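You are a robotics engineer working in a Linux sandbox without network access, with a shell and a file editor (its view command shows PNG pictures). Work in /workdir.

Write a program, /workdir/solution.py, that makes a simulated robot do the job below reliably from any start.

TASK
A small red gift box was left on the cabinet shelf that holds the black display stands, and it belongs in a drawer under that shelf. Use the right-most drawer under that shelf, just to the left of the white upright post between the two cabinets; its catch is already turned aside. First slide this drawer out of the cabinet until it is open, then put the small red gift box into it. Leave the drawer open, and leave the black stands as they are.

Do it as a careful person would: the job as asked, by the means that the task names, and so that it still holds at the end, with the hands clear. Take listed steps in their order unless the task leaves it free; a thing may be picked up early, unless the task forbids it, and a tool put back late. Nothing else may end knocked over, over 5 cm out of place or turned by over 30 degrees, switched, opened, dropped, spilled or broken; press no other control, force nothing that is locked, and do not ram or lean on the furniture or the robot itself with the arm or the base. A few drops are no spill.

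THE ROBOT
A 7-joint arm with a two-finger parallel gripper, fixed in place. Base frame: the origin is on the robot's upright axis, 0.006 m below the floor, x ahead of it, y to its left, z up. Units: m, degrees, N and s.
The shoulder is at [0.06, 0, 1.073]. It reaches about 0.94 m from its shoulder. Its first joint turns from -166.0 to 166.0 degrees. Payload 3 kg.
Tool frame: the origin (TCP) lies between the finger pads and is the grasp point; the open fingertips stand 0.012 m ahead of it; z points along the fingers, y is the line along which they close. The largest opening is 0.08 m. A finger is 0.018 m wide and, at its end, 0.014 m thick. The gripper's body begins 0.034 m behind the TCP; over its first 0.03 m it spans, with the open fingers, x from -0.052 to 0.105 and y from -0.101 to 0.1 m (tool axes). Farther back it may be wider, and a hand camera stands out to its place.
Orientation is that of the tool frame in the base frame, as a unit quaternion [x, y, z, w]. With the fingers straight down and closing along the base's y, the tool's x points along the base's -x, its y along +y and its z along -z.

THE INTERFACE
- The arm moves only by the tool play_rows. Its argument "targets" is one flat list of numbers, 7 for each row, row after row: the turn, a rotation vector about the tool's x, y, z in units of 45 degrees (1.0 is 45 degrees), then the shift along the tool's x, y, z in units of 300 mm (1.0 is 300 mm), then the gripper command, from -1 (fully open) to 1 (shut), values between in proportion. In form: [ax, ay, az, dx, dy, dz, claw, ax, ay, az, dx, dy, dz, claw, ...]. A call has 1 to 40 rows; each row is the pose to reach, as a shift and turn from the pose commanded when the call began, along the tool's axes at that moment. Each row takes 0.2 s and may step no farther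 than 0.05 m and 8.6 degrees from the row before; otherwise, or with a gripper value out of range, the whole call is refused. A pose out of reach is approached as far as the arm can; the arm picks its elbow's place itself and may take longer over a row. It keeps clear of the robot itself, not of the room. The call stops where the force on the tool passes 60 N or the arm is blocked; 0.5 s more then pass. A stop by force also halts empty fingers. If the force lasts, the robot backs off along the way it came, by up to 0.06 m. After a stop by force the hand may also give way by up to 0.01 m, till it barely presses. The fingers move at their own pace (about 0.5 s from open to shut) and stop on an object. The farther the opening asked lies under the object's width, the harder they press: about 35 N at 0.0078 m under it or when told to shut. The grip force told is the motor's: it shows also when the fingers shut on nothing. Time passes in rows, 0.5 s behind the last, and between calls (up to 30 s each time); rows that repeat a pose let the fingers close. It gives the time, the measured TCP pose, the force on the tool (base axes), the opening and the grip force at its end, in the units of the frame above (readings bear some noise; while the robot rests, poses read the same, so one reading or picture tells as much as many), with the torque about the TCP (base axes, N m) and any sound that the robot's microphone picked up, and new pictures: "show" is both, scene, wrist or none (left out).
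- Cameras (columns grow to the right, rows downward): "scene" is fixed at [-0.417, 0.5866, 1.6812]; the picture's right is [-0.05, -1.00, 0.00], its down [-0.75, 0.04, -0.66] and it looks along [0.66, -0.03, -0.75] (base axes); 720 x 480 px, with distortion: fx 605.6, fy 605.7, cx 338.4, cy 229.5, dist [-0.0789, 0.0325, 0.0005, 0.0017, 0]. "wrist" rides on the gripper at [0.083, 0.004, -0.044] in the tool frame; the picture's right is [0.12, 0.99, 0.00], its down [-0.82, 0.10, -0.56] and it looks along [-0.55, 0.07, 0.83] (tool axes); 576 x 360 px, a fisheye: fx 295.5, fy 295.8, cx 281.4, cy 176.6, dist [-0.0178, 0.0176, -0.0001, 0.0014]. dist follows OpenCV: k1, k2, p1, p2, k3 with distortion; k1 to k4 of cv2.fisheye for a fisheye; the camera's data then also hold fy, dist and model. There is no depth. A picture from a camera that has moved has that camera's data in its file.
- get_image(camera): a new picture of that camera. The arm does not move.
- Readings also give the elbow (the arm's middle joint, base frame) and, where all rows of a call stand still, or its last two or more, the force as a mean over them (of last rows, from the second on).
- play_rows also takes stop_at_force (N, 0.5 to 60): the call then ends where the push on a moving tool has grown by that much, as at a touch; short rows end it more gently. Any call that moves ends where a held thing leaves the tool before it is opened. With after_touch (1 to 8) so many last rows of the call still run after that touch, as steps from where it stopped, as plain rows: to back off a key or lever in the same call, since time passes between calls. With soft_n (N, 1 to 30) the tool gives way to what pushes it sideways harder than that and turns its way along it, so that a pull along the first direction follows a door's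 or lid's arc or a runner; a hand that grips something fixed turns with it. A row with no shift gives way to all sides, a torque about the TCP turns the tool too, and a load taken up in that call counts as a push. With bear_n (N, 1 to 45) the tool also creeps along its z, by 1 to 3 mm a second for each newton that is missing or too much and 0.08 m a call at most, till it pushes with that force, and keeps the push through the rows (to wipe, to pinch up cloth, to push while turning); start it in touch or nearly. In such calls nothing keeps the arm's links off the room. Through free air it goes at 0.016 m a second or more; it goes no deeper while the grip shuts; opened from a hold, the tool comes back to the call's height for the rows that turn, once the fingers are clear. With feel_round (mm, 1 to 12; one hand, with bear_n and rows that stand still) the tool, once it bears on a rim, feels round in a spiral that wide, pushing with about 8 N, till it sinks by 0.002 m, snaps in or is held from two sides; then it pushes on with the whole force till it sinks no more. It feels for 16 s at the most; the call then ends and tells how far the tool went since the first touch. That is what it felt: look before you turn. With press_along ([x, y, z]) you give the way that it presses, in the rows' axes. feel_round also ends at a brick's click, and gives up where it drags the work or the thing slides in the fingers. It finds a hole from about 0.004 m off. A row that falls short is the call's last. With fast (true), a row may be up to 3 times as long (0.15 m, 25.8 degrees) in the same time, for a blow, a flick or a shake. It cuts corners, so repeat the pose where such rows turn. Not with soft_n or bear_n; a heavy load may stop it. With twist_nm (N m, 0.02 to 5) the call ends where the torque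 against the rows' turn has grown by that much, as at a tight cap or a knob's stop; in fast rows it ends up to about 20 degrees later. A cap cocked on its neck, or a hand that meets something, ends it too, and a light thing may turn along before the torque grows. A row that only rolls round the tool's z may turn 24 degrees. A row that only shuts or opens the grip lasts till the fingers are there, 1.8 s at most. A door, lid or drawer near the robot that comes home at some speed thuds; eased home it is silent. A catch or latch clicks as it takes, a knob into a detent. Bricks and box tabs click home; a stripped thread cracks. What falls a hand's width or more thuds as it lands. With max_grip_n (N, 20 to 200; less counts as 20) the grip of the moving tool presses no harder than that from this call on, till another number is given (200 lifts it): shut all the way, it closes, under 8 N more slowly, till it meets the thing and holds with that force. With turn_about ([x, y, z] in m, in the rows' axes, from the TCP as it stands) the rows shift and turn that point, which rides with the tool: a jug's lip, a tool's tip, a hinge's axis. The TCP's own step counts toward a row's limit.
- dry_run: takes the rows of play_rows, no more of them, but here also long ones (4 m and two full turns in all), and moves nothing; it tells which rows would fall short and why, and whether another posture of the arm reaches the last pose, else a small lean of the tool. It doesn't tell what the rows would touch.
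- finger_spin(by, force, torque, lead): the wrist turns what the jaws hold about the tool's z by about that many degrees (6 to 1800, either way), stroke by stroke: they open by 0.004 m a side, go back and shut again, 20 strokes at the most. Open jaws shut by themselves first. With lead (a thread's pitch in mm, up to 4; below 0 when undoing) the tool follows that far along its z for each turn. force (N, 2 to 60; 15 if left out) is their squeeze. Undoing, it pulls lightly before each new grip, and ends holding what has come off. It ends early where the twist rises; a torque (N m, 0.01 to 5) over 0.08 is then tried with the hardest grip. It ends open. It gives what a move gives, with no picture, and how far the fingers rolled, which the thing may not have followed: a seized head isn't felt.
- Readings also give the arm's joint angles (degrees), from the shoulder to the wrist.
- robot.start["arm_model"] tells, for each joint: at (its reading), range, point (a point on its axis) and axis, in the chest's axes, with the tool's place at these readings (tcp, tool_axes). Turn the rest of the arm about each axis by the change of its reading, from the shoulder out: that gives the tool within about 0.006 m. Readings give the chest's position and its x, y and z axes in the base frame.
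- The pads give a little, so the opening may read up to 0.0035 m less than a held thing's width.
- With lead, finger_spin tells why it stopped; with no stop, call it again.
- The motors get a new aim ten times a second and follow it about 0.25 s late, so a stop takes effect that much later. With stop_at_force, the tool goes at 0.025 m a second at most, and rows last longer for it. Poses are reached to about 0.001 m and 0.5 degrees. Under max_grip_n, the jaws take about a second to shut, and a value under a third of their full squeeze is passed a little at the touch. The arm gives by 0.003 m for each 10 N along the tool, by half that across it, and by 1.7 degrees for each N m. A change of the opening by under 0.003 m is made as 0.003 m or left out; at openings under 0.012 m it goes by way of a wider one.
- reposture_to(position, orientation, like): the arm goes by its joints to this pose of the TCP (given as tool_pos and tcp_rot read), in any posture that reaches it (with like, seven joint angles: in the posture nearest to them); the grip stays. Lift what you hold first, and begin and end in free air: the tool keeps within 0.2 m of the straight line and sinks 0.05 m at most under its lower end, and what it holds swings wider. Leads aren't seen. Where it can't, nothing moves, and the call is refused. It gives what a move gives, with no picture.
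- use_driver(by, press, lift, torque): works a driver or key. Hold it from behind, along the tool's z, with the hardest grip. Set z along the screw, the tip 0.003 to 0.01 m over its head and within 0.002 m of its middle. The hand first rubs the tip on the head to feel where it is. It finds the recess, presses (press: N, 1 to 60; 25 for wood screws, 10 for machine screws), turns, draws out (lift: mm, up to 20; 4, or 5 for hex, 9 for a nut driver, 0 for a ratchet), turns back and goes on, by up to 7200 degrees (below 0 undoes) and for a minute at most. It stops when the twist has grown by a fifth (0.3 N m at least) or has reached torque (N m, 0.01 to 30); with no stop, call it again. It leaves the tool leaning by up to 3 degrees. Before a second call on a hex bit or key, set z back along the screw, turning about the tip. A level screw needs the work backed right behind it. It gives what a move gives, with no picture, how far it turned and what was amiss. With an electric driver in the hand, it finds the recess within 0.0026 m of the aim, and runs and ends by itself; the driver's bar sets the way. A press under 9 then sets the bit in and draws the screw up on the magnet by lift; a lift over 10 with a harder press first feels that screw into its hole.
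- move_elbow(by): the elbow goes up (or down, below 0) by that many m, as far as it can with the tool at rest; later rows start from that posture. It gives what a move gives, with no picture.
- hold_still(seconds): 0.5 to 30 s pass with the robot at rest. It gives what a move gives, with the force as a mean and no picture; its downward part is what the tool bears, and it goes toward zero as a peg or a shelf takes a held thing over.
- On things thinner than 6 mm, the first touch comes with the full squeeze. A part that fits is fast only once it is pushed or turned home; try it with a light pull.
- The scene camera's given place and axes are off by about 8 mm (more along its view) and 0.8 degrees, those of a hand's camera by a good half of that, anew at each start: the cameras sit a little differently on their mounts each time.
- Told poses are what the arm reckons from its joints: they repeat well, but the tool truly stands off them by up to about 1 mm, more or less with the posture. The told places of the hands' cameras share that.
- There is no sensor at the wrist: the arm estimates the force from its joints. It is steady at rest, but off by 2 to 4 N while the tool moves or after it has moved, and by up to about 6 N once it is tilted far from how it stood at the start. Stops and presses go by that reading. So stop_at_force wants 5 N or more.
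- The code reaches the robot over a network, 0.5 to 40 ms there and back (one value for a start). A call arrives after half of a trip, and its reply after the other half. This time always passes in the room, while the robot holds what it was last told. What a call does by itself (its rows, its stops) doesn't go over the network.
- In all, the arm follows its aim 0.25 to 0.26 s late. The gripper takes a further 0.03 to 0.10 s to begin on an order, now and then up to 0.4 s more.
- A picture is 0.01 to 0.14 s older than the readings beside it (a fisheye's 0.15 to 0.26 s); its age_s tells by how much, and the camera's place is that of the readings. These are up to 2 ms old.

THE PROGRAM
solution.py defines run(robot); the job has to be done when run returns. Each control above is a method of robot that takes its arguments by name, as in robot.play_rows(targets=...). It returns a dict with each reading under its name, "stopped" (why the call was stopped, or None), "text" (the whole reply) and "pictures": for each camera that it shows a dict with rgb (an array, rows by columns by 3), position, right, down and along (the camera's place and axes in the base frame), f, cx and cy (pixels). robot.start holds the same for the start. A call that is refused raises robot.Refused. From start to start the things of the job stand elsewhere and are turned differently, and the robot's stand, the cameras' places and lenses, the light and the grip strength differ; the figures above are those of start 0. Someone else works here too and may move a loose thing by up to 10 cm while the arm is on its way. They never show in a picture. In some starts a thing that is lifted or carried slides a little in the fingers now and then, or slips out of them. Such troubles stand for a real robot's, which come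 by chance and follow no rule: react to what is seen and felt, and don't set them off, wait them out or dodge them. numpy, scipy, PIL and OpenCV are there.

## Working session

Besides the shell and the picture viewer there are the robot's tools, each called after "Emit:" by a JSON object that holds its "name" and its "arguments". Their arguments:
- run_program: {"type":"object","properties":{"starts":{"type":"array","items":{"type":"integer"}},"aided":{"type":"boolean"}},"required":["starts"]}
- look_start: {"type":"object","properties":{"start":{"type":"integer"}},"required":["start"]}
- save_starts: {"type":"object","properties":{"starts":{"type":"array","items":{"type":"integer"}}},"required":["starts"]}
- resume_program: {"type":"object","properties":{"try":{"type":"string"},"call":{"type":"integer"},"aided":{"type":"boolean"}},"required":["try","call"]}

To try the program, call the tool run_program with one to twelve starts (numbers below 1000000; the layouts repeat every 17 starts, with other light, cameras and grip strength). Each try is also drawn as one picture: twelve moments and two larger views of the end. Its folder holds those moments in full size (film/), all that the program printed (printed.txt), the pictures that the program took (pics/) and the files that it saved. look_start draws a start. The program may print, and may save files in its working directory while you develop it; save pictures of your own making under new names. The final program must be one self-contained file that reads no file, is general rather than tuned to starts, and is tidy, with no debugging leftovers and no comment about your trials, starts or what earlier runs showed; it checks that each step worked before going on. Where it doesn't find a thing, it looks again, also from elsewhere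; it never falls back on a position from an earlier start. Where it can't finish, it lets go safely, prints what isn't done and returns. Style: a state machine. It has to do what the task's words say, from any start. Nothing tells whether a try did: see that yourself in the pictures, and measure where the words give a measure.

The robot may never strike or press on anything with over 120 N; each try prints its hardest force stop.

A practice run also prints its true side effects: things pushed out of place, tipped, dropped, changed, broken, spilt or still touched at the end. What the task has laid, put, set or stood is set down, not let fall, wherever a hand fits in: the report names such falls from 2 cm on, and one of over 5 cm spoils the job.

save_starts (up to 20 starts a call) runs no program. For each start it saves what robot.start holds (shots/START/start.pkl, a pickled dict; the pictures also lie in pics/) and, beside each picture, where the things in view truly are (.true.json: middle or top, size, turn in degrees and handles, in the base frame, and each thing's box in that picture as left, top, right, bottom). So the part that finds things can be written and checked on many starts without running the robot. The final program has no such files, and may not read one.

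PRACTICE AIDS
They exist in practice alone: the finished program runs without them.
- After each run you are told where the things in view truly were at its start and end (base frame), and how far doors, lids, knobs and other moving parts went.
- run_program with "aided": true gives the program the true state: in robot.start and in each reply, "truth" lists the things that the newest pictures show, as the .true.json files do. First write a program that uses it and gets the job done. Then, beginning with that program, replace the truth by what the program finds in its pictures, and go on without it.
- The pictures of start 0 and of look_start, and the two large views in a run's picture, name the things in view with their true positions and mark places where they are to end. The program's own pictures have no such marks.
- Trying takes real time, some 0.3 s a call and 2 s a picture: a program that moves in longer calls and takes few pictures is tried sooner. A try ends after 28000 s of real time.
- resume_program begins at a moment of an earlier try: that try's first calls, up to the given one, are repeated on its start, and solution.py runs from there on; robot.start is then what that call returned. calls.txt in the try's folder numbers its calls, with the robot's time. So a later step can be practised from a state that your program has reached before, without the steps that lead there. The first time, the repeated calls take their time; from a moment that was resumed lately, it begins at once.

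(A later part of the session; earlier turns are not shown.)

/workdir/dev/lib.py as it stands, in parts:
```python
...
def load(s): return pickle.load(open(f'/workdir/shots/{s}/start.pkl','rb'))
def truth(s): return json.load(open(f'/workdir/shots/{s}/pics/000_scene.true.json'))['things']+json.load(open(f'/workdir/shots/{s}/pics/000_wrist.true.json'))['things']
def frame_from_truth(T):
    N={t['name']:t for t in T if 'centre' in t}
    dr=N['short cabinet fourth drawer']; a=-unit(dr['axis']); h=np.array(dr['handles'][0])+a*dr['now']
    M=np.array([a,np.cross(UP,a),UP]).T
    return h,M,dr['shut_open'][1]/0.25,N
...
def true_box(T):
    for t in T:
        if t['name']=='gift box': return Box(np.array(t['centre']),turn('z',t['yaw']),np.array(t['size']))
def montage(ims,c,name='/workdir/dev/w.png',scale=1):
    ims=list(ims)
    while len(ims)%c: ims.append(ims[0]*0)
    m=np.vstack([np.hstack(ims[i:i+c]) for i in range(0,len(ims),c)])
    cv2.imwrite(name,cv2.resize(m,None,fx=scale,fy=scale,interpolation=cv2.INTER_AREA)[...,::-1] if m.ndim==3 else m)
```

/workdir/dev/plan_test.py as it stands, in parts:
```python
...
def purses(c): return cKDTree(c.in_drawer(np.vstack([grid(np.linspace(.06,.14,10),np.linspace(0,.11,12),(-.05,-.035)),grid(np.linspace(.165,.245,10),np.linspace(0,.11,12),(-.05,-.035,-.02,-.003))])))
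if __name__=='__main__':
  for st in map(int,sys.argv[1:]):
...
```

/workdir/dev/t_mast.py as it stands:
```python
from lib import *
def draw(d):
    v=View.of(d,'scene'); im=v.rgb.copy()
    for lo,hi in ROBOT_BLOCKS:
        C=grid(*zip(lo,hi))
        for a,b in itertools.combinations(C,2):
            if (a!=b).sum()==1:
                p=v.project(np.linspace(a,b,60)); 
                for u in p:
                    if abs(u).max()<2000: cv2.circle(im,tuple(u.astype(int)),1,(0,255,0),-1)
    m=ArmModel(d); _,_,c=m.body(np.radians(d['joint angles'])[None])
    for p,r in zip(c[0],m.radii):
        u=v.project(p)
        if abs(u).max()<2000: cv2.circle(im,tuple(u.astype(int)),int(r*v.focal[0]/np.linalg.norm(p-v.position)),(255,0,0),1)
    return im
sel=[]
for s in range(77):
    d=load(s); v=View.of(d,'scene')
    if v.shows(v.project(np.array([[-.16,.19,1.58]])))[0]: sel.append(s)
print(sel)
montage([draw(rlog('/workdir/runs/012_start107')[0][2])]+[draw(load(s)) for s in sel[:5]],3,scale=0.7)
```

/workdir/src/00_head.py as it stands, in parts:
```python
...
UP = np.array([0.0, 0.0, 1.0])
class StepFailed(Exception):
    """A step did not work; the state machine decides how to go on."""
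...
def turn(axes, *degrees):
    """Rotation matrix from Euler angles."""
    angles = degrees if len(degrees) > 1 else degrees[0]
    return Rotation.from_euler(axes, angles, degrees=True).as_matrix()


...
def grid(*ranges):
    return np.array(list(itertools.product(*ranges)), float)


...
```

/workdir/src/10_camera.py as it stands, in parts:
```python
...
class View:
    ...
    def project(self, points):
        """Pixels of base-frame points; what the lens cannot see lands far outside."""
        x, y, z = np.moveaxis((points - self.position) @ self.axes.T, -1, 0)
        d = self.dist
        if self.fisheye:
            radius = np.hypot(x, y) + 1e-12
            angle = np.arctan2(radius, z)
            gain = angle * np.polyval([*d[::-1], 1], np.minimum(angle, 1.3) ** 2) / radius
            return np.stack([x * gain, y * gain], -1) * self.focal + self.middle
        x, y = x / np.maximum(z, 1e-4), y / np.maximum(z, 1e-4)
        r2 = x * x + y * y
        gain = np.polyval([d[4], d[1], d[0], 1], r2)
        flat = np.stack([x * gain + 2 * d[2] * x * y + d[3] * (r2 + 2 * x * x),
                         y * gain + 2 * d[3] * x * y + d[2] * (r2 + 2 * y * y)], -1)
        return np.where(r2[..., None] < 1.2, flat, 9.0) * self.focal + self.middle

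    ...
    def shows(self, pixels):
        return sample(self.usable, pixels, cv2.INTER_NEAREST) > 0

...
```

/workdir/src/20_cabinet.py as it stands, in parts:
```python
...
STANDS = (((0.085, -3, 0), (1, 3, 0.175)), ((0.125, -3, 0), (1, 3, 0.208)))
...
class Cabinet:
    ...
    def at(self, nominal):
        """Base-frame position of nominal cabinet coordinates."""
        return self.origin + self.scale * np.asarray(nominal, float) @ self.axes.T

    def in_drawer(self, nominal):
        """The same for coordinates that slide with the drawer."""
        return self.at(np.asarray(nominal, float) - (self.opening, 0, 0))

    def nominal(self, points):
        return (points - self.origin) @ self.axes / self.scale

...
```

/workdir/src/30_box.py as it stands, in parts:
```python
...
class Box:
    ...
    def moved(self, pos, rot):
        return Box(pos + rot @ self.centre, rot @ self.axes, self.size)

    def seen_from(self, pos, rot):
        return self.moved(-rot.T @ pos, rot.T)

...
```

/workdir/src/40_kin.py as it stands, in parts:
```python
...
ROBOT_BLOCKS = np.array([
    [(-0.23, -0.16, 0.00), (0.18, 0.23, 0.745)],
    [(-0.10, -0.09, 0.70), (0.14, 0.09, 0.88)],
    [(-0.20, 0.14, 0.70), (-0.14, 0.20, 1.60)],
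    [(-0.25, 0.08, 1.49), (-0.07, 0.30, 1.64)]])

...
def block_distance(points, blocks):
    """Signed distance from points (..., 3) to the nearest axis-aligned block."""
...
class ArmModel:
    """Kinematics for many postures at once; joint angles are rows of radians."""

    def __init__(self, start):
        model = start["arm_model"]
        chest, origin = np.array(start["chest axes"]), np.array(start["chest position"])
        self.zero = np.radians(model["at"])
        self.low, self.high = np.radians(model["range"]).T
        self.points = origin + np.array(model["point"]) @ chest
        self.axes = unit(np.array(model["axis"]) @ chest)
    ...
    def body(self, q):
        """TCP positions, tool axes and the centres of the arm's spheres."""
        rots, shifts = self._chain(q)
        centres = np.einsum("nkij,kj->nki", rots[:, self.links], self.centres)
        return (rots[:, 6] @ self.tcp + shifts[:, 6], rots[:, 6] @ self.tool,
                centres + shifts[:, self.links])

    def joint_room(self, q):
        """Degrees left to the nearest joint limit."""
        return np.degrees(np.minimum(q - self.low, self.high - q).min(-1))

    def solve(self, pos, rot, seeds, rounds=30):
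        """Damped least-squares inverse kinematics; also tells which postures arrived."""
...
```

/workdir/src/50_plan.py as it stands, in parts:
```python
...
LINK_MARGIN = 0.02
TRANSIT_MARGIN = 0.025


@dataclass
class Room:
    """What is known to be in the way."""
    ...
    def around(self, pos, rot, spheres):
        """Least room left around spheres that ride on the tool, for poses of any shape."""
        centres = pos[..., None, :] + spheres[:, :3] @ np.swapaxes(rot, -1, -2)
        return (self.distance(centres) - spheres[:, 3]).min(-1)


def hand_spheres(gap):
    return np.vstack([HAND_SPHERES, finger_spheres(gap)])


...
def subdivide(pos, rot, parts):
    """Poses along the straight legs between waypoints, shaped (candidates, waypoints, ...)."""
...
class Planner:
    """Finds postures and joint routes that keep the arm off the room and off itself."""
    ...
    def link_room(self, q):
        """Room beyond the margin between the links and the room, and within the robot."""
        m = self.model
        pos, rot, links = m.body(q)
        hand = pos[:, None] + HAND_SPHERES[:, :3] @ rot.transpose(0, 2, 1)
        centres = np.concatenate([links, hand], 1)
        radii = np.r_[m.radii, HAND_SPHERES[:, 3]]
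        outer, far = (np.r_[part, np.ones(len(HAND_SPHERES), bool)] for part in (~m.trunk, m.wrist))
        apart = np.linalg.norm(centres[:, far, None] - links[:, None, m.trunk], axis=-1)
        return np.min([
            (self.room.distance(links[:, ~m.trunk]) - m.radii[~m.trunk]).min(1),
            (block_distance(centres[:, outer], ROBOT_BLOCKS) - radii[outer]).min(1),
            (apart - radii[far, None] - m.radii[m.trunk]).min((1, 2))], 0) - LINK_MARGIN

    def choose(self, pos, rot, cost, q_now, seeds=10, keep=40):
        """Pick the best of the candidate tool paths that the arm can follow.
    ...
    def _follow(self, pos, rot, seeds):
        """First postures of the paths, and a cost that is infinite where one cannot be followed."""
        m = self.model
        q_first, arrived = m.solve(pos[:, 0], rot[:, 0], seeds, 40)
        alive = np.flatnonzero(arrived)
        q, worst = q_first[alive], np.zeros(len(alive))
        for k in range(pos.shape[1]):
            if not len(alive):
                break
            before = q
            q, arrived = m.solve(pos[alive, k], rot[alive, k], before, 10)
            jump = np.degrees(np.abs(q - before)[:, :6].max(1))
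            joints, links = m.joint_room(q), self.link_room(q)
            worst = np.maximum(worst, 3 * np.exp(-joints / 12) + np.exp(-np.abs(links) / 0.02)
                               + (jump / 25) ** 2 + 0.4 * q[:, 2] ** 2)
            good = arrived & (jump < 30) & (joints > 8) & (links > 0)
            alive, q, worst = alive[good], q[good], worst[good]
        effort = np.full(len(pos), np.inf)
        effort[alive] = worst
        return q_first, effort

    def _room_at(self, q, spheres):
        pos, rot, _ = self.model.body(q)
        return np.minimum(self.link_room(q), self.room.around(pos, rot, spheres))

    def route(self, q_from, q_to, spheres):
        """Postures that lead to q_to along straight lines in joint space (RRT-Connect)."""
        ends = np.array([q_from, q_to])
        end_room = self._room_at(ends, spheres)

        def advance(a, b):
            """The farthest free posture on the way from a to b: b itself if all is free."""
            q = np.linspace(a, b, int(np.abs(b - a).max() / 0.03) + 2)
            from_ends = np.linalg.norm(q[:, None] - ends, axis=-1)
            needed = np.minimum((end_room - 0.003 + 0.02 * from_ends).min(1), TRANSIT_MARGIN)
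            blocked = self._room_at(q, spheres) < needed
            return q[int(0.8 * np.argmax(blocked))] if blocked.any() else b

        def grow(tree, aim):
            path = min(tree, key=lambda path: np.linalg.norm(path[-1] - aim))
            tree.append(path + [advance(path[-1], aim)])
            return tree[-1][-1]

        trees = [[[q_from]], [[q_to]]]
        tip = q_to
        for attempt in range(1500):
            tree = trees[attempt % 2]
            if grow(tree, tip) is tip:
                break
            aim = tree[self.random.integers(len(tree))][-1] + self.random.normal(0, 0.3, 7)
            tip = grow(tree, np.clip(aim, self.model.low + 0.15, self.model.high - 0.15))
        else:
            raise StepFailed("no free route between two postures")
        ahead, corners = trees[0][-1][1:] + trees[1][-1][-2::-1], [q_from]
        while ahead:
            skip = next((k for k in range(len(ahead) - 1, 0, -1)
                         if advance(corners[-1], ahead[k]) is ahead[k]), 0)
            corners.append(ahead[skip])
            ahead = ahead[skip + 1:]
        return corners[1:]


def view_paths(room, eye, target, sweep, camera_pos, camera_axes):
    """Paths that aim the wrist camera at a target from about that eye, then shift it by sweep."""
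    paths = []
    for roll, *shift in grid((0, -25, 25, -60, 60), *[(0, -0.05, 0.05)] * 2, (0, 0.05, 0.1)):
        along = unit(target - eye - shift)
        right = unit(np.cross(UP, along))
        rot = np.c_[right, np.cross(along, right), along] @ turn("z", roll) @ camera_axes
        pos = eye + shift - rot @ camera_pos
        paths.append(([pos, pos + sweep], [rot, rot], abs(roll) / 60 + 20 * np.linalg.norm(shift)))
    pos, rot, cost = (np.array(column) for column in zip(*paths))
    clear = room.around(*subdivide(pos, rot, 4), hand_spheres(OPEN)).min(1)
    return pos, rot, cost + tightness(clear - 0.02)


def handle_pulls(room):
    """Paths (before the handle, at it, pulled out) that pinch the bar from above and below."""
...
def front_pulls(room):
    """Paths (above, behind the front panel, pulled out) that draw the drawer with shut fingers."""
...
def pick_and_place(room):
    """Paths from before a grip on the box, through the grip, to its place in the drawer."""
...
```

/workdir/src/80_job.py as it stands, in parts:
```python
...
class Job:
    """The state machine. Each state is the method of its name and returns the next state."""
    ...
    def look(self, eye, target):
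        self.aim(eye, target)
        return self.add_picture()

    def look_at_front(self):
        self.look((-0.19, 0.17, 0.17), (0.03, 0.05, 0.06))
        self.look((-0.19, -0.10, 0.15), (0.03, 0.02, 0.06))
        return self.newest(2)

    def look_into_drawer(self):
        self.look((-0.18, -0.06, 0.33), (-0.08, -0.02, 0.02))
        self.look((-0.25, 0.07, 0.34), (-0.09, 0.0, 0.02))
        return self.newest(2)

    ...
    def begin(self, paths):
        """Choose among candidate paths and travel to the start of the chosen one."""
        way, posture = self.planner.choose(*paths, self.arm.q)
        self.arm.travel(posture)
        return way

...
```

View /workdir/dev/w.png

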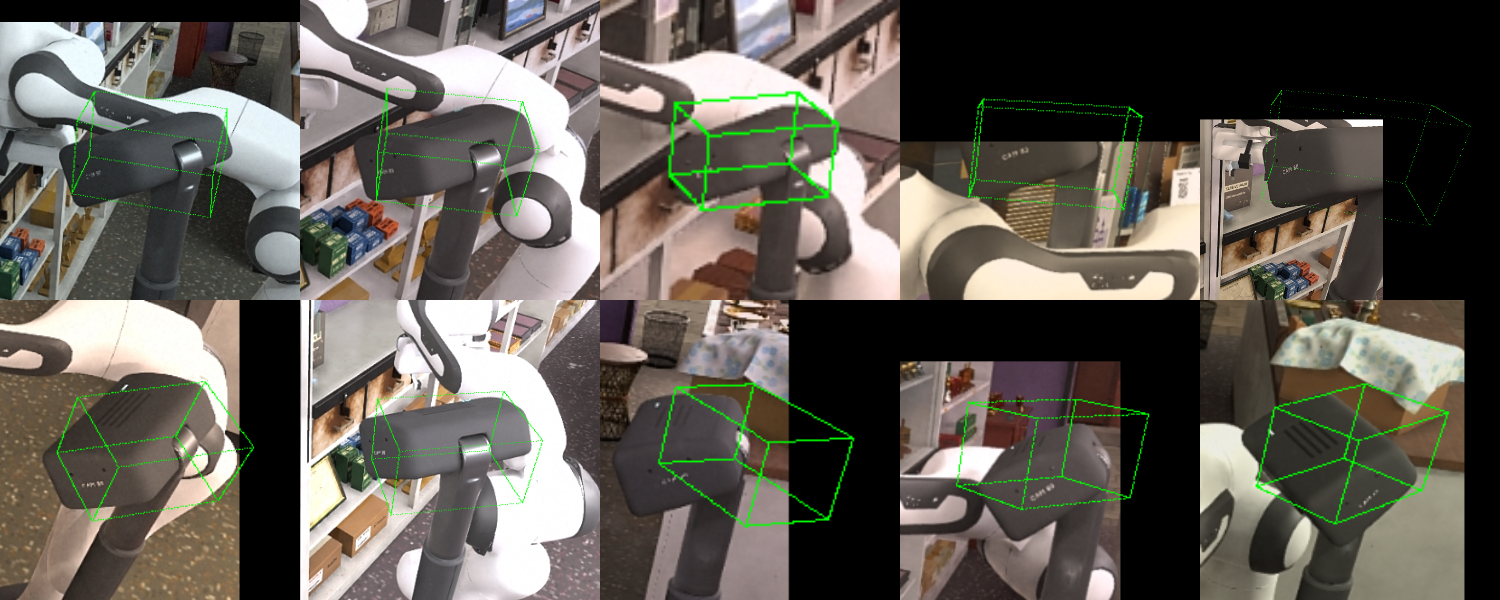

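```bash
cd /workdir && python3 - <<'EOF'
def sub(f,a,b,n=1):
    s=open(f).read(); assert s.count(a)>=1,(f,a); open(f,'w').write(s.replace(a,b))
sub('src/40_kin.py','[(-0.25, 0.08, 1.49), (-0.07, 0.30, 1.64)]','[(-0.25, 0.08, 1.50), (-0.07, 0.29, 1.64)]')
f='src/50_plan.py'
sub(f,'''        """Room beyond the margin between the links and the room, and within the robot."""''',
'''        """The links' clearances beyond the margin: from the room, the robot's stand and its trunk."""''')
sub(f,'''        return np.min([
            (self.room''','''        return np.stack([
            (self.room''')
sub(f,'''.min((1, 2))], 0) - LINK_MARGIN''','''.min((1, 2))], 1) - LINK_MARGIN''')
sub(f,'''m.joint_room(q), self.link_room(q)''','''m.joint_room(q), self.link_room(q).min(1)''')
s=open(f).read()
a=s.index('    def _room_at'); b=s.index('def view_paths')
s=s[:a]+'''    def route(self, q_from, q_to, spheres):
        """Postures that lead to q_to along straight lines in joint space."""
        def clearances(q):
            return np.c_[self.link_room(q), self.room.around(*self.model.body(q)[:2], spheres)]

        def advance(a, b):
            """The farthest free posture on the way from a to b: b itself if all is free."""
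            q = np.linspace(a, b, int(np.abs(b - a).max() / 0.03) + 2)
            from_ends = np.linalg.norm(q[:, None] - ends, axis=-1, keepdims=True)
            needed = np.minimum((end_room - 0.005 + 0.03 * from_ends).min(1), TRANSIT_MARGIN)
            blocked = (clearances(q) < needed).any(1)
            return q[int(0.8 * np.argmax(blocked))] if blocked.any() else b

        def shortened(ahead):
            corners = [ahead.pop(0)]
            while ahead:
                skip = next((k for k in range(len(ahead) - 1, 0, -1)
                             if advance(corners[-1], ahead[k]) is ahead[k]), 0)
                corners.append(ahead[skip])
                ahead = ahead[skip + 1:]
            return corners

        ends = np.array([q_from, q_to])
        end_room = clearances(ends)
        routes = [shortened(self._connect(q_from, q_to, advance)) for _ in range(3)]
        return min(routes, key=lambda route: np.linalg.norm(np.diff(route, axis=0), axis=1).sum())[1:]

    def _connect(self, q_from, q_to, advance):
        """RRT-Connect, in bounds that widen slowly from those of the two ends."""
        def grow(tree, aim):
            path = min(tree, key=lambda path: np.linalg.norm(path[-1] - aim))
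            tree.append(path + [advance(path[-1], aim)])
            return tree[-1][-1]

        trees, tip = [[[q_from]], [[q_to]]], q_to
        for attempt, slack in enumerate(np.linspace(0.15, 1.5, 1200)):
            tree = trees[attempt % 2]
            if grow(tree, tip) is tip:
                return trees[0][-1] + trees[1][-1][-2::-1]
            aim = tree[self.random.integers(len(tree))][-1] + self.random.normal(0, 0.3, 7)
            aim = np.clip(aim, np.minimum(q_from, q_to) - slack, np.maximum(q_from, q_to) + slack)
            tip = grow(tree, np.clip(aim, self.model.low + 0.15, self.model.high - 0.15))
        raise StepFailed("no free route between two postures")


'''+s[b:]
open(f,'w').write(s)
EOF
cat > dev/plan_all.py <<'EOF'
from lib import *
import builtins
def purses(c): return cKDTree(c.in_drawer(np.vstack([grid(np.linspace(.06,.27,30),np.linspace(-0.005,.11,20),(-.04,-.02,0))])))
class FakeArm:
    def __init__(s,d,pl):
        s.pl=pl; s.q=np.radians(d['joint angles']); s.gap=.08; s.notes=[]; s.up()
    def up(s): p,r,_=s.pl.model.body(s.q[None]); s.pos,s.rot=p[0],r[0]
    def travel(s,q):
        t=time.process_time(); R=[s.q]+s.pl.route(s.q,q,hand_spheres(s.gap)); t=time.process_time()-t
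        Q=np.vstack([np.linspace(a,b,40) for a,b in zip(R,R[1:])]); P,Ro,_=s.pl.model.body(Q)
        L=np.linalg.norm(np.diff(P,axis=0),axis=1).sum()-np.linalg.norm(P[-1]-P[0])
        s.notes.append('%d/%.2f/%.0f%s'%(len(R)-1,L,1000*s.pl.room.around(P,Ro,hand_spheres(s.gap)).min(),'' if t<3 else '(%.0fs)'%t)); s.q=q; s.up()
    def follow(s,way):
        p,r=subdivide(np.array([[w[0] for w in way]]),np.array([[w[1] for w in way]]),4)
        for k in range(p.shape[1]): s.q=s.pl.model.solve(p[:,k],r[:,k],s.q[None])[0][0]
        s.up()
class R: Refused=KeyError
def setup(st):
    d=load(st); R.start=d; j=Job(R); h,M,s,N=frame_from_truth(truth(st)); t=N['gift box']
    j.arm=FakeArm(d,j.planner); j.add_picture=lambda:None; j.newest=lambda n:None
    j.room.cabinet=Cabinet(h,np.degrees(np.arctan2(M[1,0],M[0,0])),s)
    return j,Box(np.array(t['centre']),turn('z',t['yaw']),np.array(t['size']))
if __name__=='__main__':
  for st in map(int,sys.argv[1:]):
    try: j,box=setup(st)
    except KeyError: print(st,'no truth'); continue
    a=j.arm; c=j.cabinet; room=j.room
    try:
        room.doubt=.015; j.look((-0.30, 0.05, 0.32), (0.03, 0.05, 0.08)); j.look_at_front(); room.doubt=0
        w=j.begin(handle_pulls(room)); a.follow(w); c.opening=-c.nominal(w[2][0])[0]; a.notes.append('PULL %.2f'%c.opening)
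        j.look_into_drawer()
        if c.opening<.24: a.follow(j.begin(front_pulls(room))); c.opening=.25; j.look_into_drawer()
        room.in_tray=purses(c)
        a.follow(j.aim((-0.21, 0.0, 0.33), (0.07, 0.0, 0.21), (0, 0.2, 0)))
        room.box,room.assumed=box,STANDS
        try: w=j.begin(pick_and_place(room))
        except StepFailed: room.assumed=(); a.notes.append('NOSTANDS'); w=j.begin(pick_and_place(room))
        a.follow(w+[(w[-1][0]+.1*UP,w[-1][1])]); room.box=box.seen_from(*w[1]).moved(*w[-1]); j.look_into_drawer()
    except StepFailed as e: a.notes.append('FAIL %s'%e)
    print(st,*a.notes,flush=True)
EOF
cd dev; export OMP_NUM_THREADS=1 OPENBLAS_NUM_THREADS=1; (python3 plan_all.py $(seq 0 2 76) > pa0.txt 2>&1 &) ; timeout 560 python3 plan_all.py $(seq 1 2 76) > pa1.txt 2>&1; sleep 15; sort -n pa0.txt pa1.txt | awk '{o=$1; for(i=2;i<=NF;i++){split($i,a,"/"); if(a[2]>0.2||a[3]<12||$i~/s\)/) o=o" ["i-1"]"$i}; print o}' | sed 's/ \[[0-9]*\]PULL \[[0-9]*\]0.25//' | tr '\n' ';'
```

```text
0 [3]2/0.33/36;1 [5]PULL [6]0.13 [7]3/0.29/25;2;3 [7]3/0.24/30;4;5 [5]PULL [6]0.19;6 [7]3/0.24/26;7;8 [4]1/0.22/36 [10]1/0.00/11;9 [1]2/0.05/-21 [7]2/0.22/35 [10]2/0.40/4;10 [7]3/0.30/33;11 [7]3/0.21/25(4s);12 [7]3/0.40/26;13;14 [7]2/0.45/35;15;16 [7]2/0.53/25;17 [1]FAIL [2]no [3]free [4]route [5]between [6]two [7]postures;18 [5]PULL [6]0.13 [7]3/0.22/25;19;20 [7]2/0.25/30;21 [1]1/0.00/8;22 [5]PULL [6]0.19 [7]3/0.23/25;23 [7]3/0.41/26;24;25 [4]1/0.23/31 [7]3/0.29/34;26 [1]1/0.00/-10 [10]2/0.31/4;27 [7]3/0.25/27;28 [7]3/0.15/28(3s);29 [7]3/0.64/28;30 [1]FAIL [2]no [3]free [4]route [5]between [6]two [7]postures;31 [7]3/0.34/26;32 [7]3/0.21/27;33 [7]2/0.58/30;34 [1]1/0.02/-16 [3]2/0.22/39 [7]3/0.25/27;35 [5]PULL [6]0.13 [7]4/0.40/25;36;37 [4]2/0.46/51;38;39 [1]2/0.22/42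 [5]PULL [6]0.19 [7]4/0.30/27;40 [7]3/0.24/32;41;42 [3]2/0.22/36 [4]2/0.31/45;43 [10]2/0.31/4;44;45 [1]3/0.82/56 [7]4/0.39/27(6s);46 [7]3/0.34/27;47 [3]2/0.30/36;48;49;50;51 [3]2/0.21/36;52 [5]PULL [6]0.13 [7]3/0.35/25;53 [7]2/0.41/34;54 [7]3/0.24/26;55;56 [5]PULL [6]0.19 [7]3/0.36/26;57 [7]3/0.42/26;58 [7]3/0.38/25;59 [10]2/0.34/15;60 [7]3/0.27/34 [10]2/0.03/4;61 [7]3/0.30/35;62 [1]2/0.21/68;63 [7]4/0.37/25;64 [1]FAIL [2]no [3]free [4]route [5]between [6]two [7]postures;65;66;67;68 [1]1/0.00/-15 [4]2/0.35/50 [7]3/0.22/32;69 [5]PULL [6]0.13 [7]3/0.23/25 [14]2/0.27/30;70 [7]3/0.36/33;71 [4]2/0.47/51;72;73 [5]PULL [6]0.19 [7]4/0.26/25;74 [7]2/0.22/26;75 [7]5/0.36/22;76 [7]2/0.34/27 [10]4/0.25/15 [11]2/0.56/25;
```

```bash
cd /workdir/dev; export OMP_NUM_THREADS=1 OPENBLAS_NUM_THREADS=1; cat > t_route.py <<'EOF'
from plan_all import *
for st in map(int,sys.argv[1:]):
    j,box=setup(st); a=j.arm; c=j.cabinet; room=j.room; pl=j.planner; room.doubt=.015
    way,q=pl.choose(*view_paths(room,c.at((-0.30, 0.05, 0.32)),c.at((0.03, 0.05, 0.08)),np.zeros(3),j.camera_pos,j.camera_axes),a.q)
    Q=np.linspace(a.q,q,12)
    print(st,c.nominal(a.pos),np.degrees(a.q).round(),np.degrees(q).round())
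    print((1000*np.c_[pl.link_room(Q),room.around(*pl.model.body(Q)[:2],hand_spheres(.08))]).round().astype(int).T)
EOF
python3 t_route.py 17 30 64 45 9
```

```text
17 [-0.492  0.018  0.439] [ 67. -32.  44. 113.  22.  91. 107.] [ 69.  -4.  32. 119. -13.  56.  66.]
[[371 347 323 300 279 259 242 226 212 200 181 161]
 [-31 -46 -64 -74 -62 -50 -37 -20  -3   7  18  29]
 [286 286 287 290 289 286 284 281 278 275 272 269]
 [375 349 323 299 275 252 227 202 180 160 142 125]]
30 [-0.508  0.007  0.403] [ 66. -32.  43. 117.  21.  88. 104.] [ 88.   6.  14. 104. -20.  63.  59.]
[[390 369 347 324 301 279 258 240 224 210 193 170]
 [-40 -56 -69 -54 -41 -28 -13  -2  10  21  29  37]
 [271 279 289 292 290 289 287 286 285 283 282 281]
 [380 359 339 317 295 273 248 220 195 171 150 130]]
64 [-0.524  0.014  0.435] [ 66. -32.  44. 112.  21.  92. 106.] [ 70.   3.  32. 109. -25.  56.  66.]
[[406 381 356 333 310 289 270 253 239 228 209 188]
 [-41 -52 -72 -68 -56 -43 -24  -9   3  14  26  38]
 [290 293 296 293 291 288 285 283 280 278 275 273]
 [400 372 346 320 295 270 248 222 197 173 153 135]]
45 [-0.439  0.094  0.357] [  48.   76.  145.  106.  -50.  134. -181.] [ 88. -24.   3. 121. -13.  66.  44.]
[[179 219 244 266 289 315 343 357 298 248 213 202]
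 [-44 -52 -33 -31 -12 -10  -5  -3  -6  -5  16  26]
 [262 262 263 263 263 248 249 264 265 266 266 267]
 [357 407 444 468 448 398 361 305 242 200 188 159]]
9 [-0.084  0.44   0.37 ] [ 87.  -9.  26. 107.   4.  81. 112.] [ 74. -35.  -9. 146.   4.  51. -25.]
[[  2   5  12  21  34  50  70  93 118 138 157 178]
 [-35 -20  -3   5  14  28  44  59  73  88 103 119]
 [294 291 287 283 279 275 268 259 250 241 231 218]
 [-21 -24 -23 -19 -16  -4  15  39  67  91 113 136]]
```

```bash
cd /workdir/dev; export OMP_NUM_THREADS=1 OPENBLAS_NUM_THREADS=1; cat >> t_route.py <<'EOF'
    oc=pl._connect
    def con(q0,q1,adv):
        n=[]
        def ad(x,y):
            r=adv(x,y); n.append((x,y,r)); return r
        try: return oc(q0,q1,ad)
        finally:
            print('calls',len(n))
            if len(n)>500:
                for x,y,r in n[:12]+n[-4:]: print(np.degrees([x,y,r]).round().astype(int).tolist())
    pl._connect=con
    try: print(np.degrees(pl.route(a.q,q,hand_spheres(.08))).round())
    except StepFailed as e: print(e)
    print(np.degrees([pl.model.low,pl.model.high]))
EOF
python3 t_route.py 17 30
```

```text
17 [-0.492  0.018  0.439] [ 67. -32.  44. 113.  22.  91. 107.] [ 69.  -4.  32. 119. -13.  56.  66.]
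[[371 347 323 300 279 259 242 226 212 200 181 161]
 [-31 -46 -64 -74 -62 -50 -37 -20  -3   7  18  29]
 [286 286 287 290 289 286 284 281 278 275 272 269]
 [375 349 323 299 275 252 227 202 180 160 142 125]]
calls 2400
[[67, -32, 44, 113, 22, 91, 107], [69, -4, 32, 119, -13, 56, 66], [67, -32, 44, 113, 22, 91, 107]]
[[67, -32, 44, 113, 22, 91, 107], [75, -41, 53, 104, 30, 97, 96], [67, -32, 44, 113, 22, 91, 107]]
[[69, -4, 32, 119, -13, 56, 66], [67, -32, 44, 113, 22, 91, 107], [68, -11, 35, 118, -5, 65, 76]]
[[69, -4, 32, 119, -13, 56, 66], [78, -18, 34, 114, -13, 47, 74], [72, -9, 32, 117, -13, 53, 69]]
[[67, -32, 44, 113, 22, 91, 107], [72, -9, 32, 117, -13, 53, 69], [67, -31, 44, 113, 20, 89, 105]]
[[67, -31, 44, 113, 20, 89, 105], [69, -21, 34, 127, 30, 86, 98], [67, -31, 44, 113, 20, 89, 105]]
[[68, -11, 35, 118, -5, 65, 76], [67, -31, 44, 113, 20, 89, 105], [68, -12, 35, 117, -3, 66, 78]]
[[68, -12, 35, 117, -3, 66, 78], [68, -19, 26, 115, -8, 67, 101], [68, -19, 26, 115, -8, 67, 101]]
[[67, -31, 44, 113, 20, 89, 105], [68, -19, 26, 115, -8, 67, 101], [67, -31, 44, 113, 20, 89, 105]]
[[67, -32, 44, 113, 22, 91, 107], [78, -23, 34, 104, 18, 100, 110], [67, -32, 44, 113, 22, 91, 107]]
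[[68, -19, 26, 115, -8, 67, 101], [67, -32, 44, 113, 22, 91, 107], [67, -21, 29, 115, -3, 71, 102]]
[[67, -21, 29, 115, -3, 71, 102], [58, -41, 53, 128, -19, 65, 102], [67, -21, 29, 115, -3, 71, 102]]
[[73, -33, 57, 121, -35, 68, 86], [51, -19, 46, 131, -38, 86, 92], [73, -33, 57, 121, -35, 68, 86]]
[[96, -5, 77, 113, -15, 129, 80], [90, -6, 74, 128, -5, 135, 90], [93, -6, 76, 120, -10, 132, 84]]
[[66, 5, 46, 127, 1, 115, 78], [93, -6, 76, 120, -10, 132, 84], [69, 4, 49, 126, 0, 116, 79]]
[[66, -2, 19, 128, -1, 65, 109], [62, -8, 24, 118, -5, 77, 110], [64, -5, 22, 123, -3, 71, 110]]
no free route between two postures
[[-164.  -99. -164.    6. -164.  -33. -209.]
 [ 164.   99.  164.  174.  164.  179.  119.]]
30 [-0.508  0.007  0.403] [ 66. -32.  43. 117.  21.  88. 104.] [ 88.   6.  14. 104. -20.  63.  59.]
[[390 369 347 324 301 279 258 240 224 210 193 170]
 [-40 -56 -69 -54 -41 -28 -13  -2  10  21  29  37]
 [271 279 289 292 290 289 287 286 285 283 282 281]
 [380 359 339 317 295 273 248 220 195 171 150 130]]
calls 2400
[[66, -32, 43, 117, 21, 88, 104], [88, 6, 14, 104, -20, 63, 59], [66, -32, 43, 117, 21, 88, 104]]
[[66, -32, 43, 117, 21, 88, 104], [75, -41, 52, 96, 30, 94, 93], [68, -34, 45, 112, 23, 90, 101]]
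[[88, 6, 14, 104, -20, 63, 59], [68, -34, 45, 112, 23, 90, 101], [82, -6, 24, 107, -7, 71, 72]]
[[88, 6, 14, 104, -20, 63, 59], [97, -7, 16, 100, -20, 54, 66], [93, -1, 15, 102, -20, 58, 63]]
[[66, -32, 43, 117, 21, 88, 104], [93, -1, 15, 102, -20, 58, 63], [66, -32, 43, 117, 21, 88, 104]]
[[66, -32, 43, 117, 21, 88, 104], [68, -21, 33, 126, 30, 83, 95], [66, -32, 43, 117, 21, 88, 104]]
[[82, -6, 24, 107, -7, 71, 72], [66, -32, 43, 117, 21, 88, 104], [79, -12, 28, 109, -1, 74, 79]]
[[79, -12, 28, 109, -1, 74, 79], [81, -14, 15, 105, -10, 73, 96], [80, -13, 22, 107, -5, 74, 87]]
[[66, -32, 43, 117, 21, 88, 104], [80, -13, 22, 107, -5, 74, 87], [66, -32, 43, 117, 21, 88, 104]]
[[68, -34, 45, 112, 23, 90, 101], [81, -23, 33, 99, 17, 97, 110], [68, -34, 45, 112, 23, 90, 101]]
[[79, -12, 28, 109, -1, 74, 79], [68, -34, 45, 112, 23, 90, 101], [79, -12, 28, 109, -1, 74, 79]]
[[79, -12, 28, 109, -1, 74, 79], [57, -41, 51, 126, -16, 72, 88], [79, -12, 28, 109, -1, 74, 79]]
[[69, -30, 55, 112, -31, 84, 80], [57, 10, 65, 106, -56, 72, 86], [69, -30, 55, 112, -31, 84, 80]]
[[95, -18, 59, 126, 9, 121, 76], [91, -12, 68, 134, 8, 120, 90], [94, -18, 60, 127, 9, 121, 78]]
[[73, -22, 30, 123, 13, 115, 91], [94, -18, 60, 127, 9, 121, 78], [73, -22, 30, 123, 13, 115, 91]]
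[[62, -10, 28, 125, 15, 77, 110], [62, -10, 30, 123, 6, 76, 110], [62, -10, 30, 123, 6, 76, 110]]
no free route between two postures
[[-164.  -99. -164.    6. -164.  -33. -209.]
 [ 164.   99.  164.  174.  164.  179.  119.]]
```

```bash
cd /workdir/dev; export OMP_NUM_THREADS=1 OPENBLAS_NUM_THREADS=1; cat > t_mast3.py <<'EOF'
exec(open('t_mast.py').read().split('sel=[]')[0])
near=[]
for s in range(77):
    d=load(s); m=ArmModel(d); q=np.radians(d['joint angles'])[None]; r=Planner(m,Room()).link_room(q)[0,1]
    if r<-0.02: near.append(s); print(s,round(r,3),np.round(d['joint angles']),np.round(d['tool_pos'],2),d['elbow'])
d=load(17); m=ArmModel(d); c=m.body(np.radians(d['joint angles'])[None])[2][0]
print(np.c_[c,m.radii,block_distance(c,ROBOT_BLOCKS[2:3])-m.radii,block_distance(c,ROBOT_BLOCKS[3:])-m.radii][9:])
montage([draw(load(s)) for s in (17,30,64,45)],2)
EOF
python3 t_mast3.py
```

```text
9 -0.035 [ 87.  -9.  26. 107.   4.  81. 112.] [-0.16  0.47  1.21] [0.0248, 0.0279, 1.3971]
13 -0.033 [ 90. -11.  22. 109.   4.  81. 111.] [-0.15  0.46  1.21] [0.0291, 0.016, 1.3981]
17 -0.031 [ 67. -32.  44. 113.  22.  91. 107.] [-0.2   0.36  1.25] [-0.0387, -0.085, 1.3719]
27 -0.034 [ 84. -22.  20. 113.   8.  88. 102.] [-0.09  0.42  1.26] [0.0259, -0.0448, 1.395]
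30 -0.04 [ 66. -32.  43. 117.  21.  88. 104.] [-0.18  0.37  1.23] [-0.0391, -0.085, 1.3721]
37 -0.032 [ 77. -10.  34. 113.   6.  76. 109.] [-0.15  0.47  1.17] [0.018, 0.0219, 1.396]
45 -0.044 [  48.   76.  145.  106.  -50.  134. -181.] [-0.11  0.32  1.31] [0.2159, 0.2479, 1.2179]
55 -0.028 [ 68. -34.  23. 122.  12.  90.  87.] [-0.01  0.38  1.25] [-0.0131, -0.0919, 1.378]
64 -0.041 [ 66. -32.  44. 112.  21.  92. 106.] [-0.2   0.36  1.26] [-0.0389, -0.082, 1.373]
66 -0.041 [103.   4.   1.  82.  -0.  94. 104.] [-0.07  0.55  1.28] [0.0361, 0.1021, 1.3818]
73 -0.025 [ 57. -16.  25.  91.   7. 104.  82.] [0.07 0.45 1.36] [0.0232, 0.0072, 1.397]
75 -0.043 [126.  -8. -23.  87.  -3. 101. 102.] [-0.02  0.48  1.34] [0.069, 0.0431, 1.3971]
[[ 0.01  -0.071  1.393  0.06   0.199  0.142]
 [-0.088 -0.1    1.352  0.06   0.185  0.173]
 [-0.092 -0.015  1.45   0.06   0.102  0.047]
 [-0.115  0.061  1.452  0.06   0.022 -0.009]
 [-0.185  0.103  1.453  0.045 -0.008  0.002]
 [-0.241  0.17   1.455  0.036  0.005  0.009]
 [-0.255  0.249  1.456  0.052  0.022 -0.008]
 [-0.178  0.272  1.456  0.055  0.017 -0.011]
 [-0.203  0.356  1.434  0.05   0.106  0.043]
 [-0.203  0.356  1.494  0.05   0.106  0.017]]
```

View /workdir/dev/w.png

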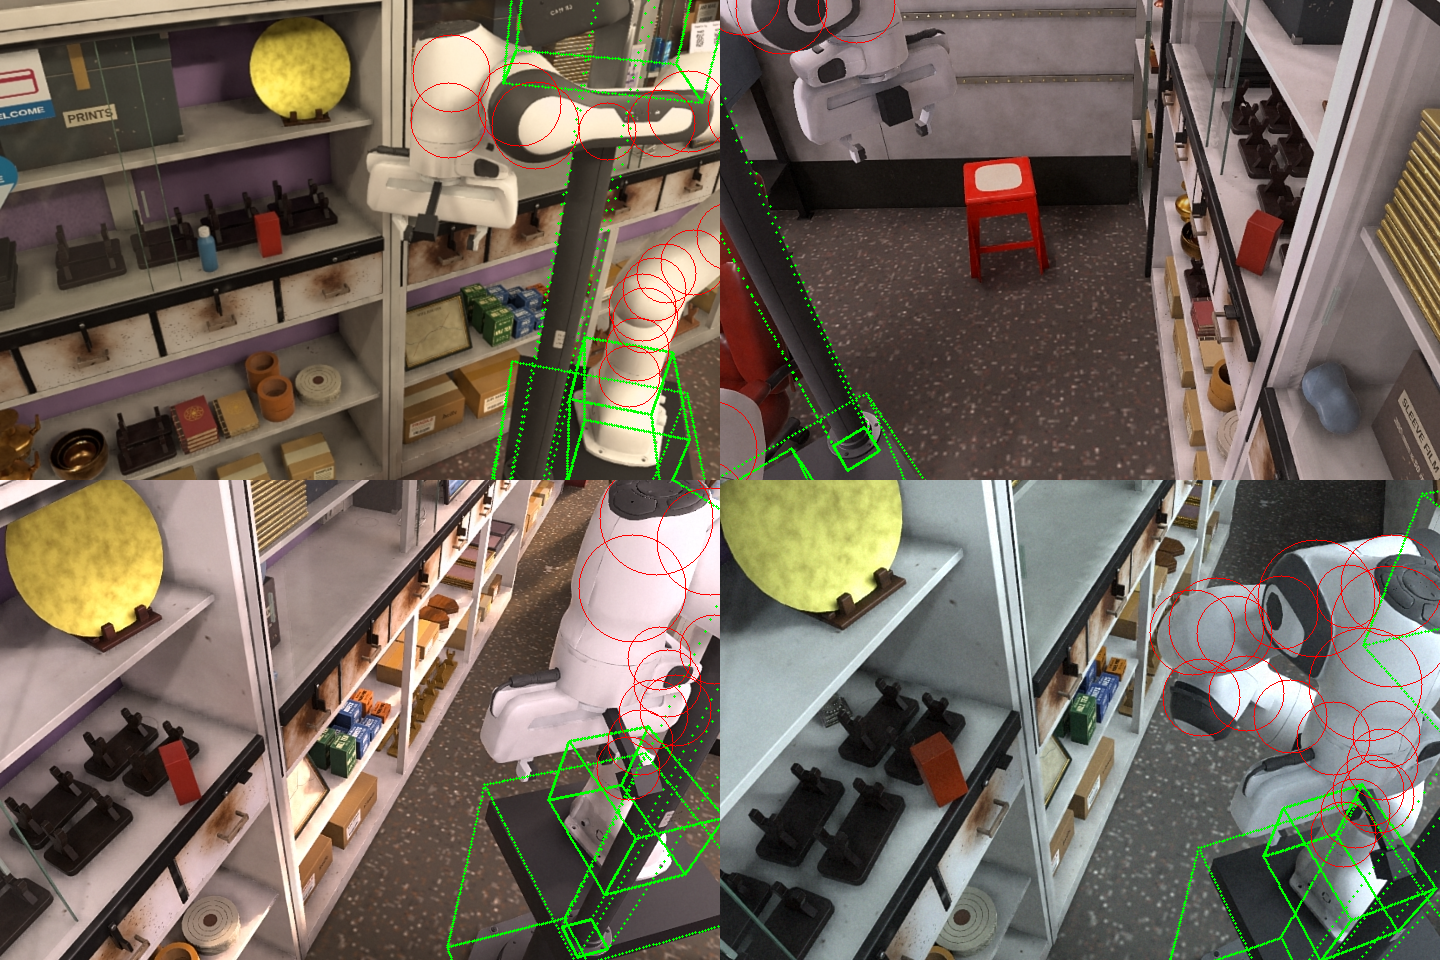

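```bash
cd /workdir && python3 - <<'EOF'
f='src/50_plan.py'
s=open(f).read()
a=s.index('        def shortened(ahead)'); b=s.index('def view_paths')
s=s[:a]+'''        def shortened(corners):
            """The route with its corners cut, in reverse order."""
            ahead = [q for a, b in zip(corners, corners[1:]) for q in np.linspace(a, b, 4)[1:]]
            kept = corners[:1]
            while ahead:
                skip = next((k for k in range(len(ahead) - 1, 0, -1)
                             if advance(kept[-1], ahead[k]) is ahead[k]), 0)
                kept.append(ahead[skip])
                ahead = ahead[skip + 1:]
            return kept[::-1]

        def length(corners):
            return np.linalg.norm(np.diff(corners, axis=0) * JOINT_WEIGHTS, axis=1).sum()

        ends = np.array([q_from, q_to])
        end_room = clearances(ends)
        return min((shortened(shortened(self._connect(q_from, q_to, advance))) for _ in range(3)),
                   key=length)[1:]

    def _connect(self, q_from, q_to, advance):
        """RRT-Connect, in bounds that widen slowly from those of the two ends."""
        def grow(tree, aim):
            tips = np.array([path[-1] for path in tree])
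            path = tree[np.argmin(np.linalg.norm((tips - aim) * JOINT_WEIGHTS, axis=1))]
            tree.append(path + [advance(path[-1], aim)])
            return tree[-1][-1]

        trees, tip = [[[q_from]], [[q_to]]], q_to
        for attempt in range(3000):
            tree, slack = trees[attempt % 2], min(0.2 + attempt / 150, 1.6)
            if grow(tree, tip) is tip:
                return trees[0][-1] + trees[1][-1][-2::-1]
            tip = grow(tree, self.random.uniform(
                np.maximum(np.minimum(q_from, q_to) - slack, self.model.low + 0.15),
                np.minimum(np.maximum(q_from, q_to) + slack, self.model.high - 0.15)))
        raise StepFailed("no free route between two postures")


'''+s[b:]
s=s.replace('TRANSIT_MARGIN = 0.025\n','TRANSIT_MARGIN = 0.025\nJOINT_WEIGHTS = np.array([1, 1, 1, 1, 0.5, 0.5, 0.25])\n')
open(f,'w').write(s)
EOF
cd dev; export OMP_NUM_THREADS=1 OPENBLAS_NUM_THREADS=1; cat > t_route.py <<'EOF'
from plan_all import *
for st in map(int,sys.argv[1:]):
    j,box=setup(st); a=j.arm; c=j.cabinet; room=j.room; pl=j.planner; room.doubt=.015
    way,q=pl.choose(*view_paths(room,c.at((-0.30, 0.05, 0.32)),c.at((0.03, 0.05, 0.08)),np.zeros(3),j.camera_pos,j.camera_axes),a.q)
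    oc=pl._connect; N=[]
    def con(q0,q1,adv):
        N.append(0)
        def ad(x,y):
            N[-1]+=1; return adv(x,y)
        return oc(q0,q1,ad)
    pl._connect=con
    for rep in range(3):
        N.clear(); t=time.process_time()
        try:
            R=[a.q]+pl.route(a.q,q,hand_spheres(.08))
            Q=np.vstack([np.linspace(x,y,40) for x,y in zip(R,R[1:])]); P=pl.model.body(Q)[0]
            print(st,N,'%.0fs'%(time.process_time()-t),len(R)-1,P.min(0),P.max(0),np.linalg.norm(np.diff(P,axis=0),axis=1).sum().round(2))
        except StepFailed as e: print(st,N,e)
    print(np.degrees(R).round().astype(int).tolist())
EOF
python3 t_route.py 17 30 64 45; grep -h " repo " ../runs/0*/trace.txt | awk '{if($4>7)print $4; n++} END{print n" total"}' | tr '\n' ' '; grep -c REFUSED ../runs/01*/trace.txt | grep -v :0
```

```text
17 [755, 391, 481] 4s 5 [-0.264 -0.04   1.115] [0.073 0.562 1.668] 1.93
17 [579, 449, 375] 3s 5 [-0.611 -0.608  1.115] [0.367 0.568 1.879] 4.04
17 [729, 369, 645] 4s 6 [-0.416 -0.046  1.115] [0.151 0.559 1.839] 2.49
[[67, -32, 44, 113, 22, 91, 107], [65, -32, 48, 113, 17, 92, 105], [91, -31, 80, 89, 2, 118, 52], [76, -52, 44, 65, -6, 79, 51], [59, -67, -3, 100, 31, 20, 57], [73, -45, 2, 129, 24, 59, 73], [69, -4, 32, 119, -13, 56, 66]]
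30 [301, 415, 325] 2s 5 [-0.487 -0.116  1.133] [0.143 0.616 1.877] 2.45
30 [237, 245, 419] 2s 5 [-0.541 -0.172  1.127] [0.158 0.622 1.925] 3.11
30 [329, 597, 387] 3s 5 [-0.416 -0.063  1.133] [0.345 0.616 1.743] 2.58
[[66, -32, 43, 117, 21, 88, 104], [95, -24, 48, 121, -18, 87, 81], [101, -68, 46, 112, -41, 25, 83], [90, -78, -29, 95, 2, 72, 91], [75, -31, 4, 114, -3, 62, 86], [88, 6, 14, 104, -20, 63, 59]]
64 [471, 565, 463] 3s 4 [-0.564 -0.225  1.145] [0.161 0.648 1.941] 3.04
64 [435, 465, 451] 3s 4 [-0.423 -0.385  1.145] [0.448 0.626 1.856] 3.29
64 [403, 593, 387] 3s 5 [-0.361 -0.211  1.145] [0.129 0.615 1.686] 2.17
[[66, -32, 44, 112, 21, 92, 106], [78, -33, 62, 109, -27, 84, 81], [111, -52, 52, 61, -38, 97, 55], [70, -84, -8, 107, 19, 146, 107], [59, -48, 2, 107, 16, 124, 102], [70, 3, 32, 109, -25, 56, 66]]
45 [97, 251, 67] 1s 3 [-0.299  0.316  0.971] [0.146 0.48  1.371] 1.16
45 [267, 319, 251] 2s 3 [-0.177  0.316  0.965] [0.081 0.509 1.314] 0.86
45 [307, 249, 269] 2s 3 [-0.173  0.316  0.997] [0.081 0.499 1.314] 0.78
[[48, 76, 145, 106, -50, 134, -181], [30, 68, 126, 101, -23, 120, -171], [60, 12, 45, 114, -14, 86, -45], [88, -24, 3, 121, -13, 66, 44]]
8.3 8.1 10.0 8.5 20.8 12.4 10.1 9.6 7.8 7.5 11.6 8.3 9.4 48.1 9.4 453 total ../runs/012_start107/trace.txt:1
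```

```bash
cd /workdir/dev; export OMP_NUM_THREADS=1 OPENBLAS_NUM_THREADS=1; cat > t_back.py <<'EOF'
from plan_all import *
sc=[]
for s in range(77):
    try: j,_=setup(s)
    except KeyError: continue
    v=j.pictures[0]; c=j.cabinet
    P=c.at(grid(np.linspace(-1.5,-1.0,6),np.linspace(-.8,.8,9),(-.2,0,.2)))
    sc.append((-v.shows(v.project(P)).sum(),s,v,c))
ims=[]
for n,s,v,c in sorted(sc,key=lambda a:a[:2])[:6]:
    im=v.rgb.copy(); print(s,n,c.nominal(v.position))
    for x,col in((-1.0,(0,255,0)),(-1.3,(255,255,0))):
        for u in v.project(c.at(grid((x,),np.linspace(-1.5,1.5,61),(-.9,)))):
            if abs(u).max()<2000: cv2.circle(im,tuple(u.astype(int)),2,col,-1)
    ims.append(im)
montage(ims,3,scale=0.7)
EOF
python3 t_back.py
```

```text
15 -60 [-1.146  1.42   1.194]
13 -30 [-0.349 -1.031  0.936]
30 -28 [-0.235 -0.709  0.84 ]
20 -19 [-0.15  -0.59   0.914]
40 -17 [-0.826  1.193  0.963]
27 -14 [-0.306 -0.587  0.907]
```

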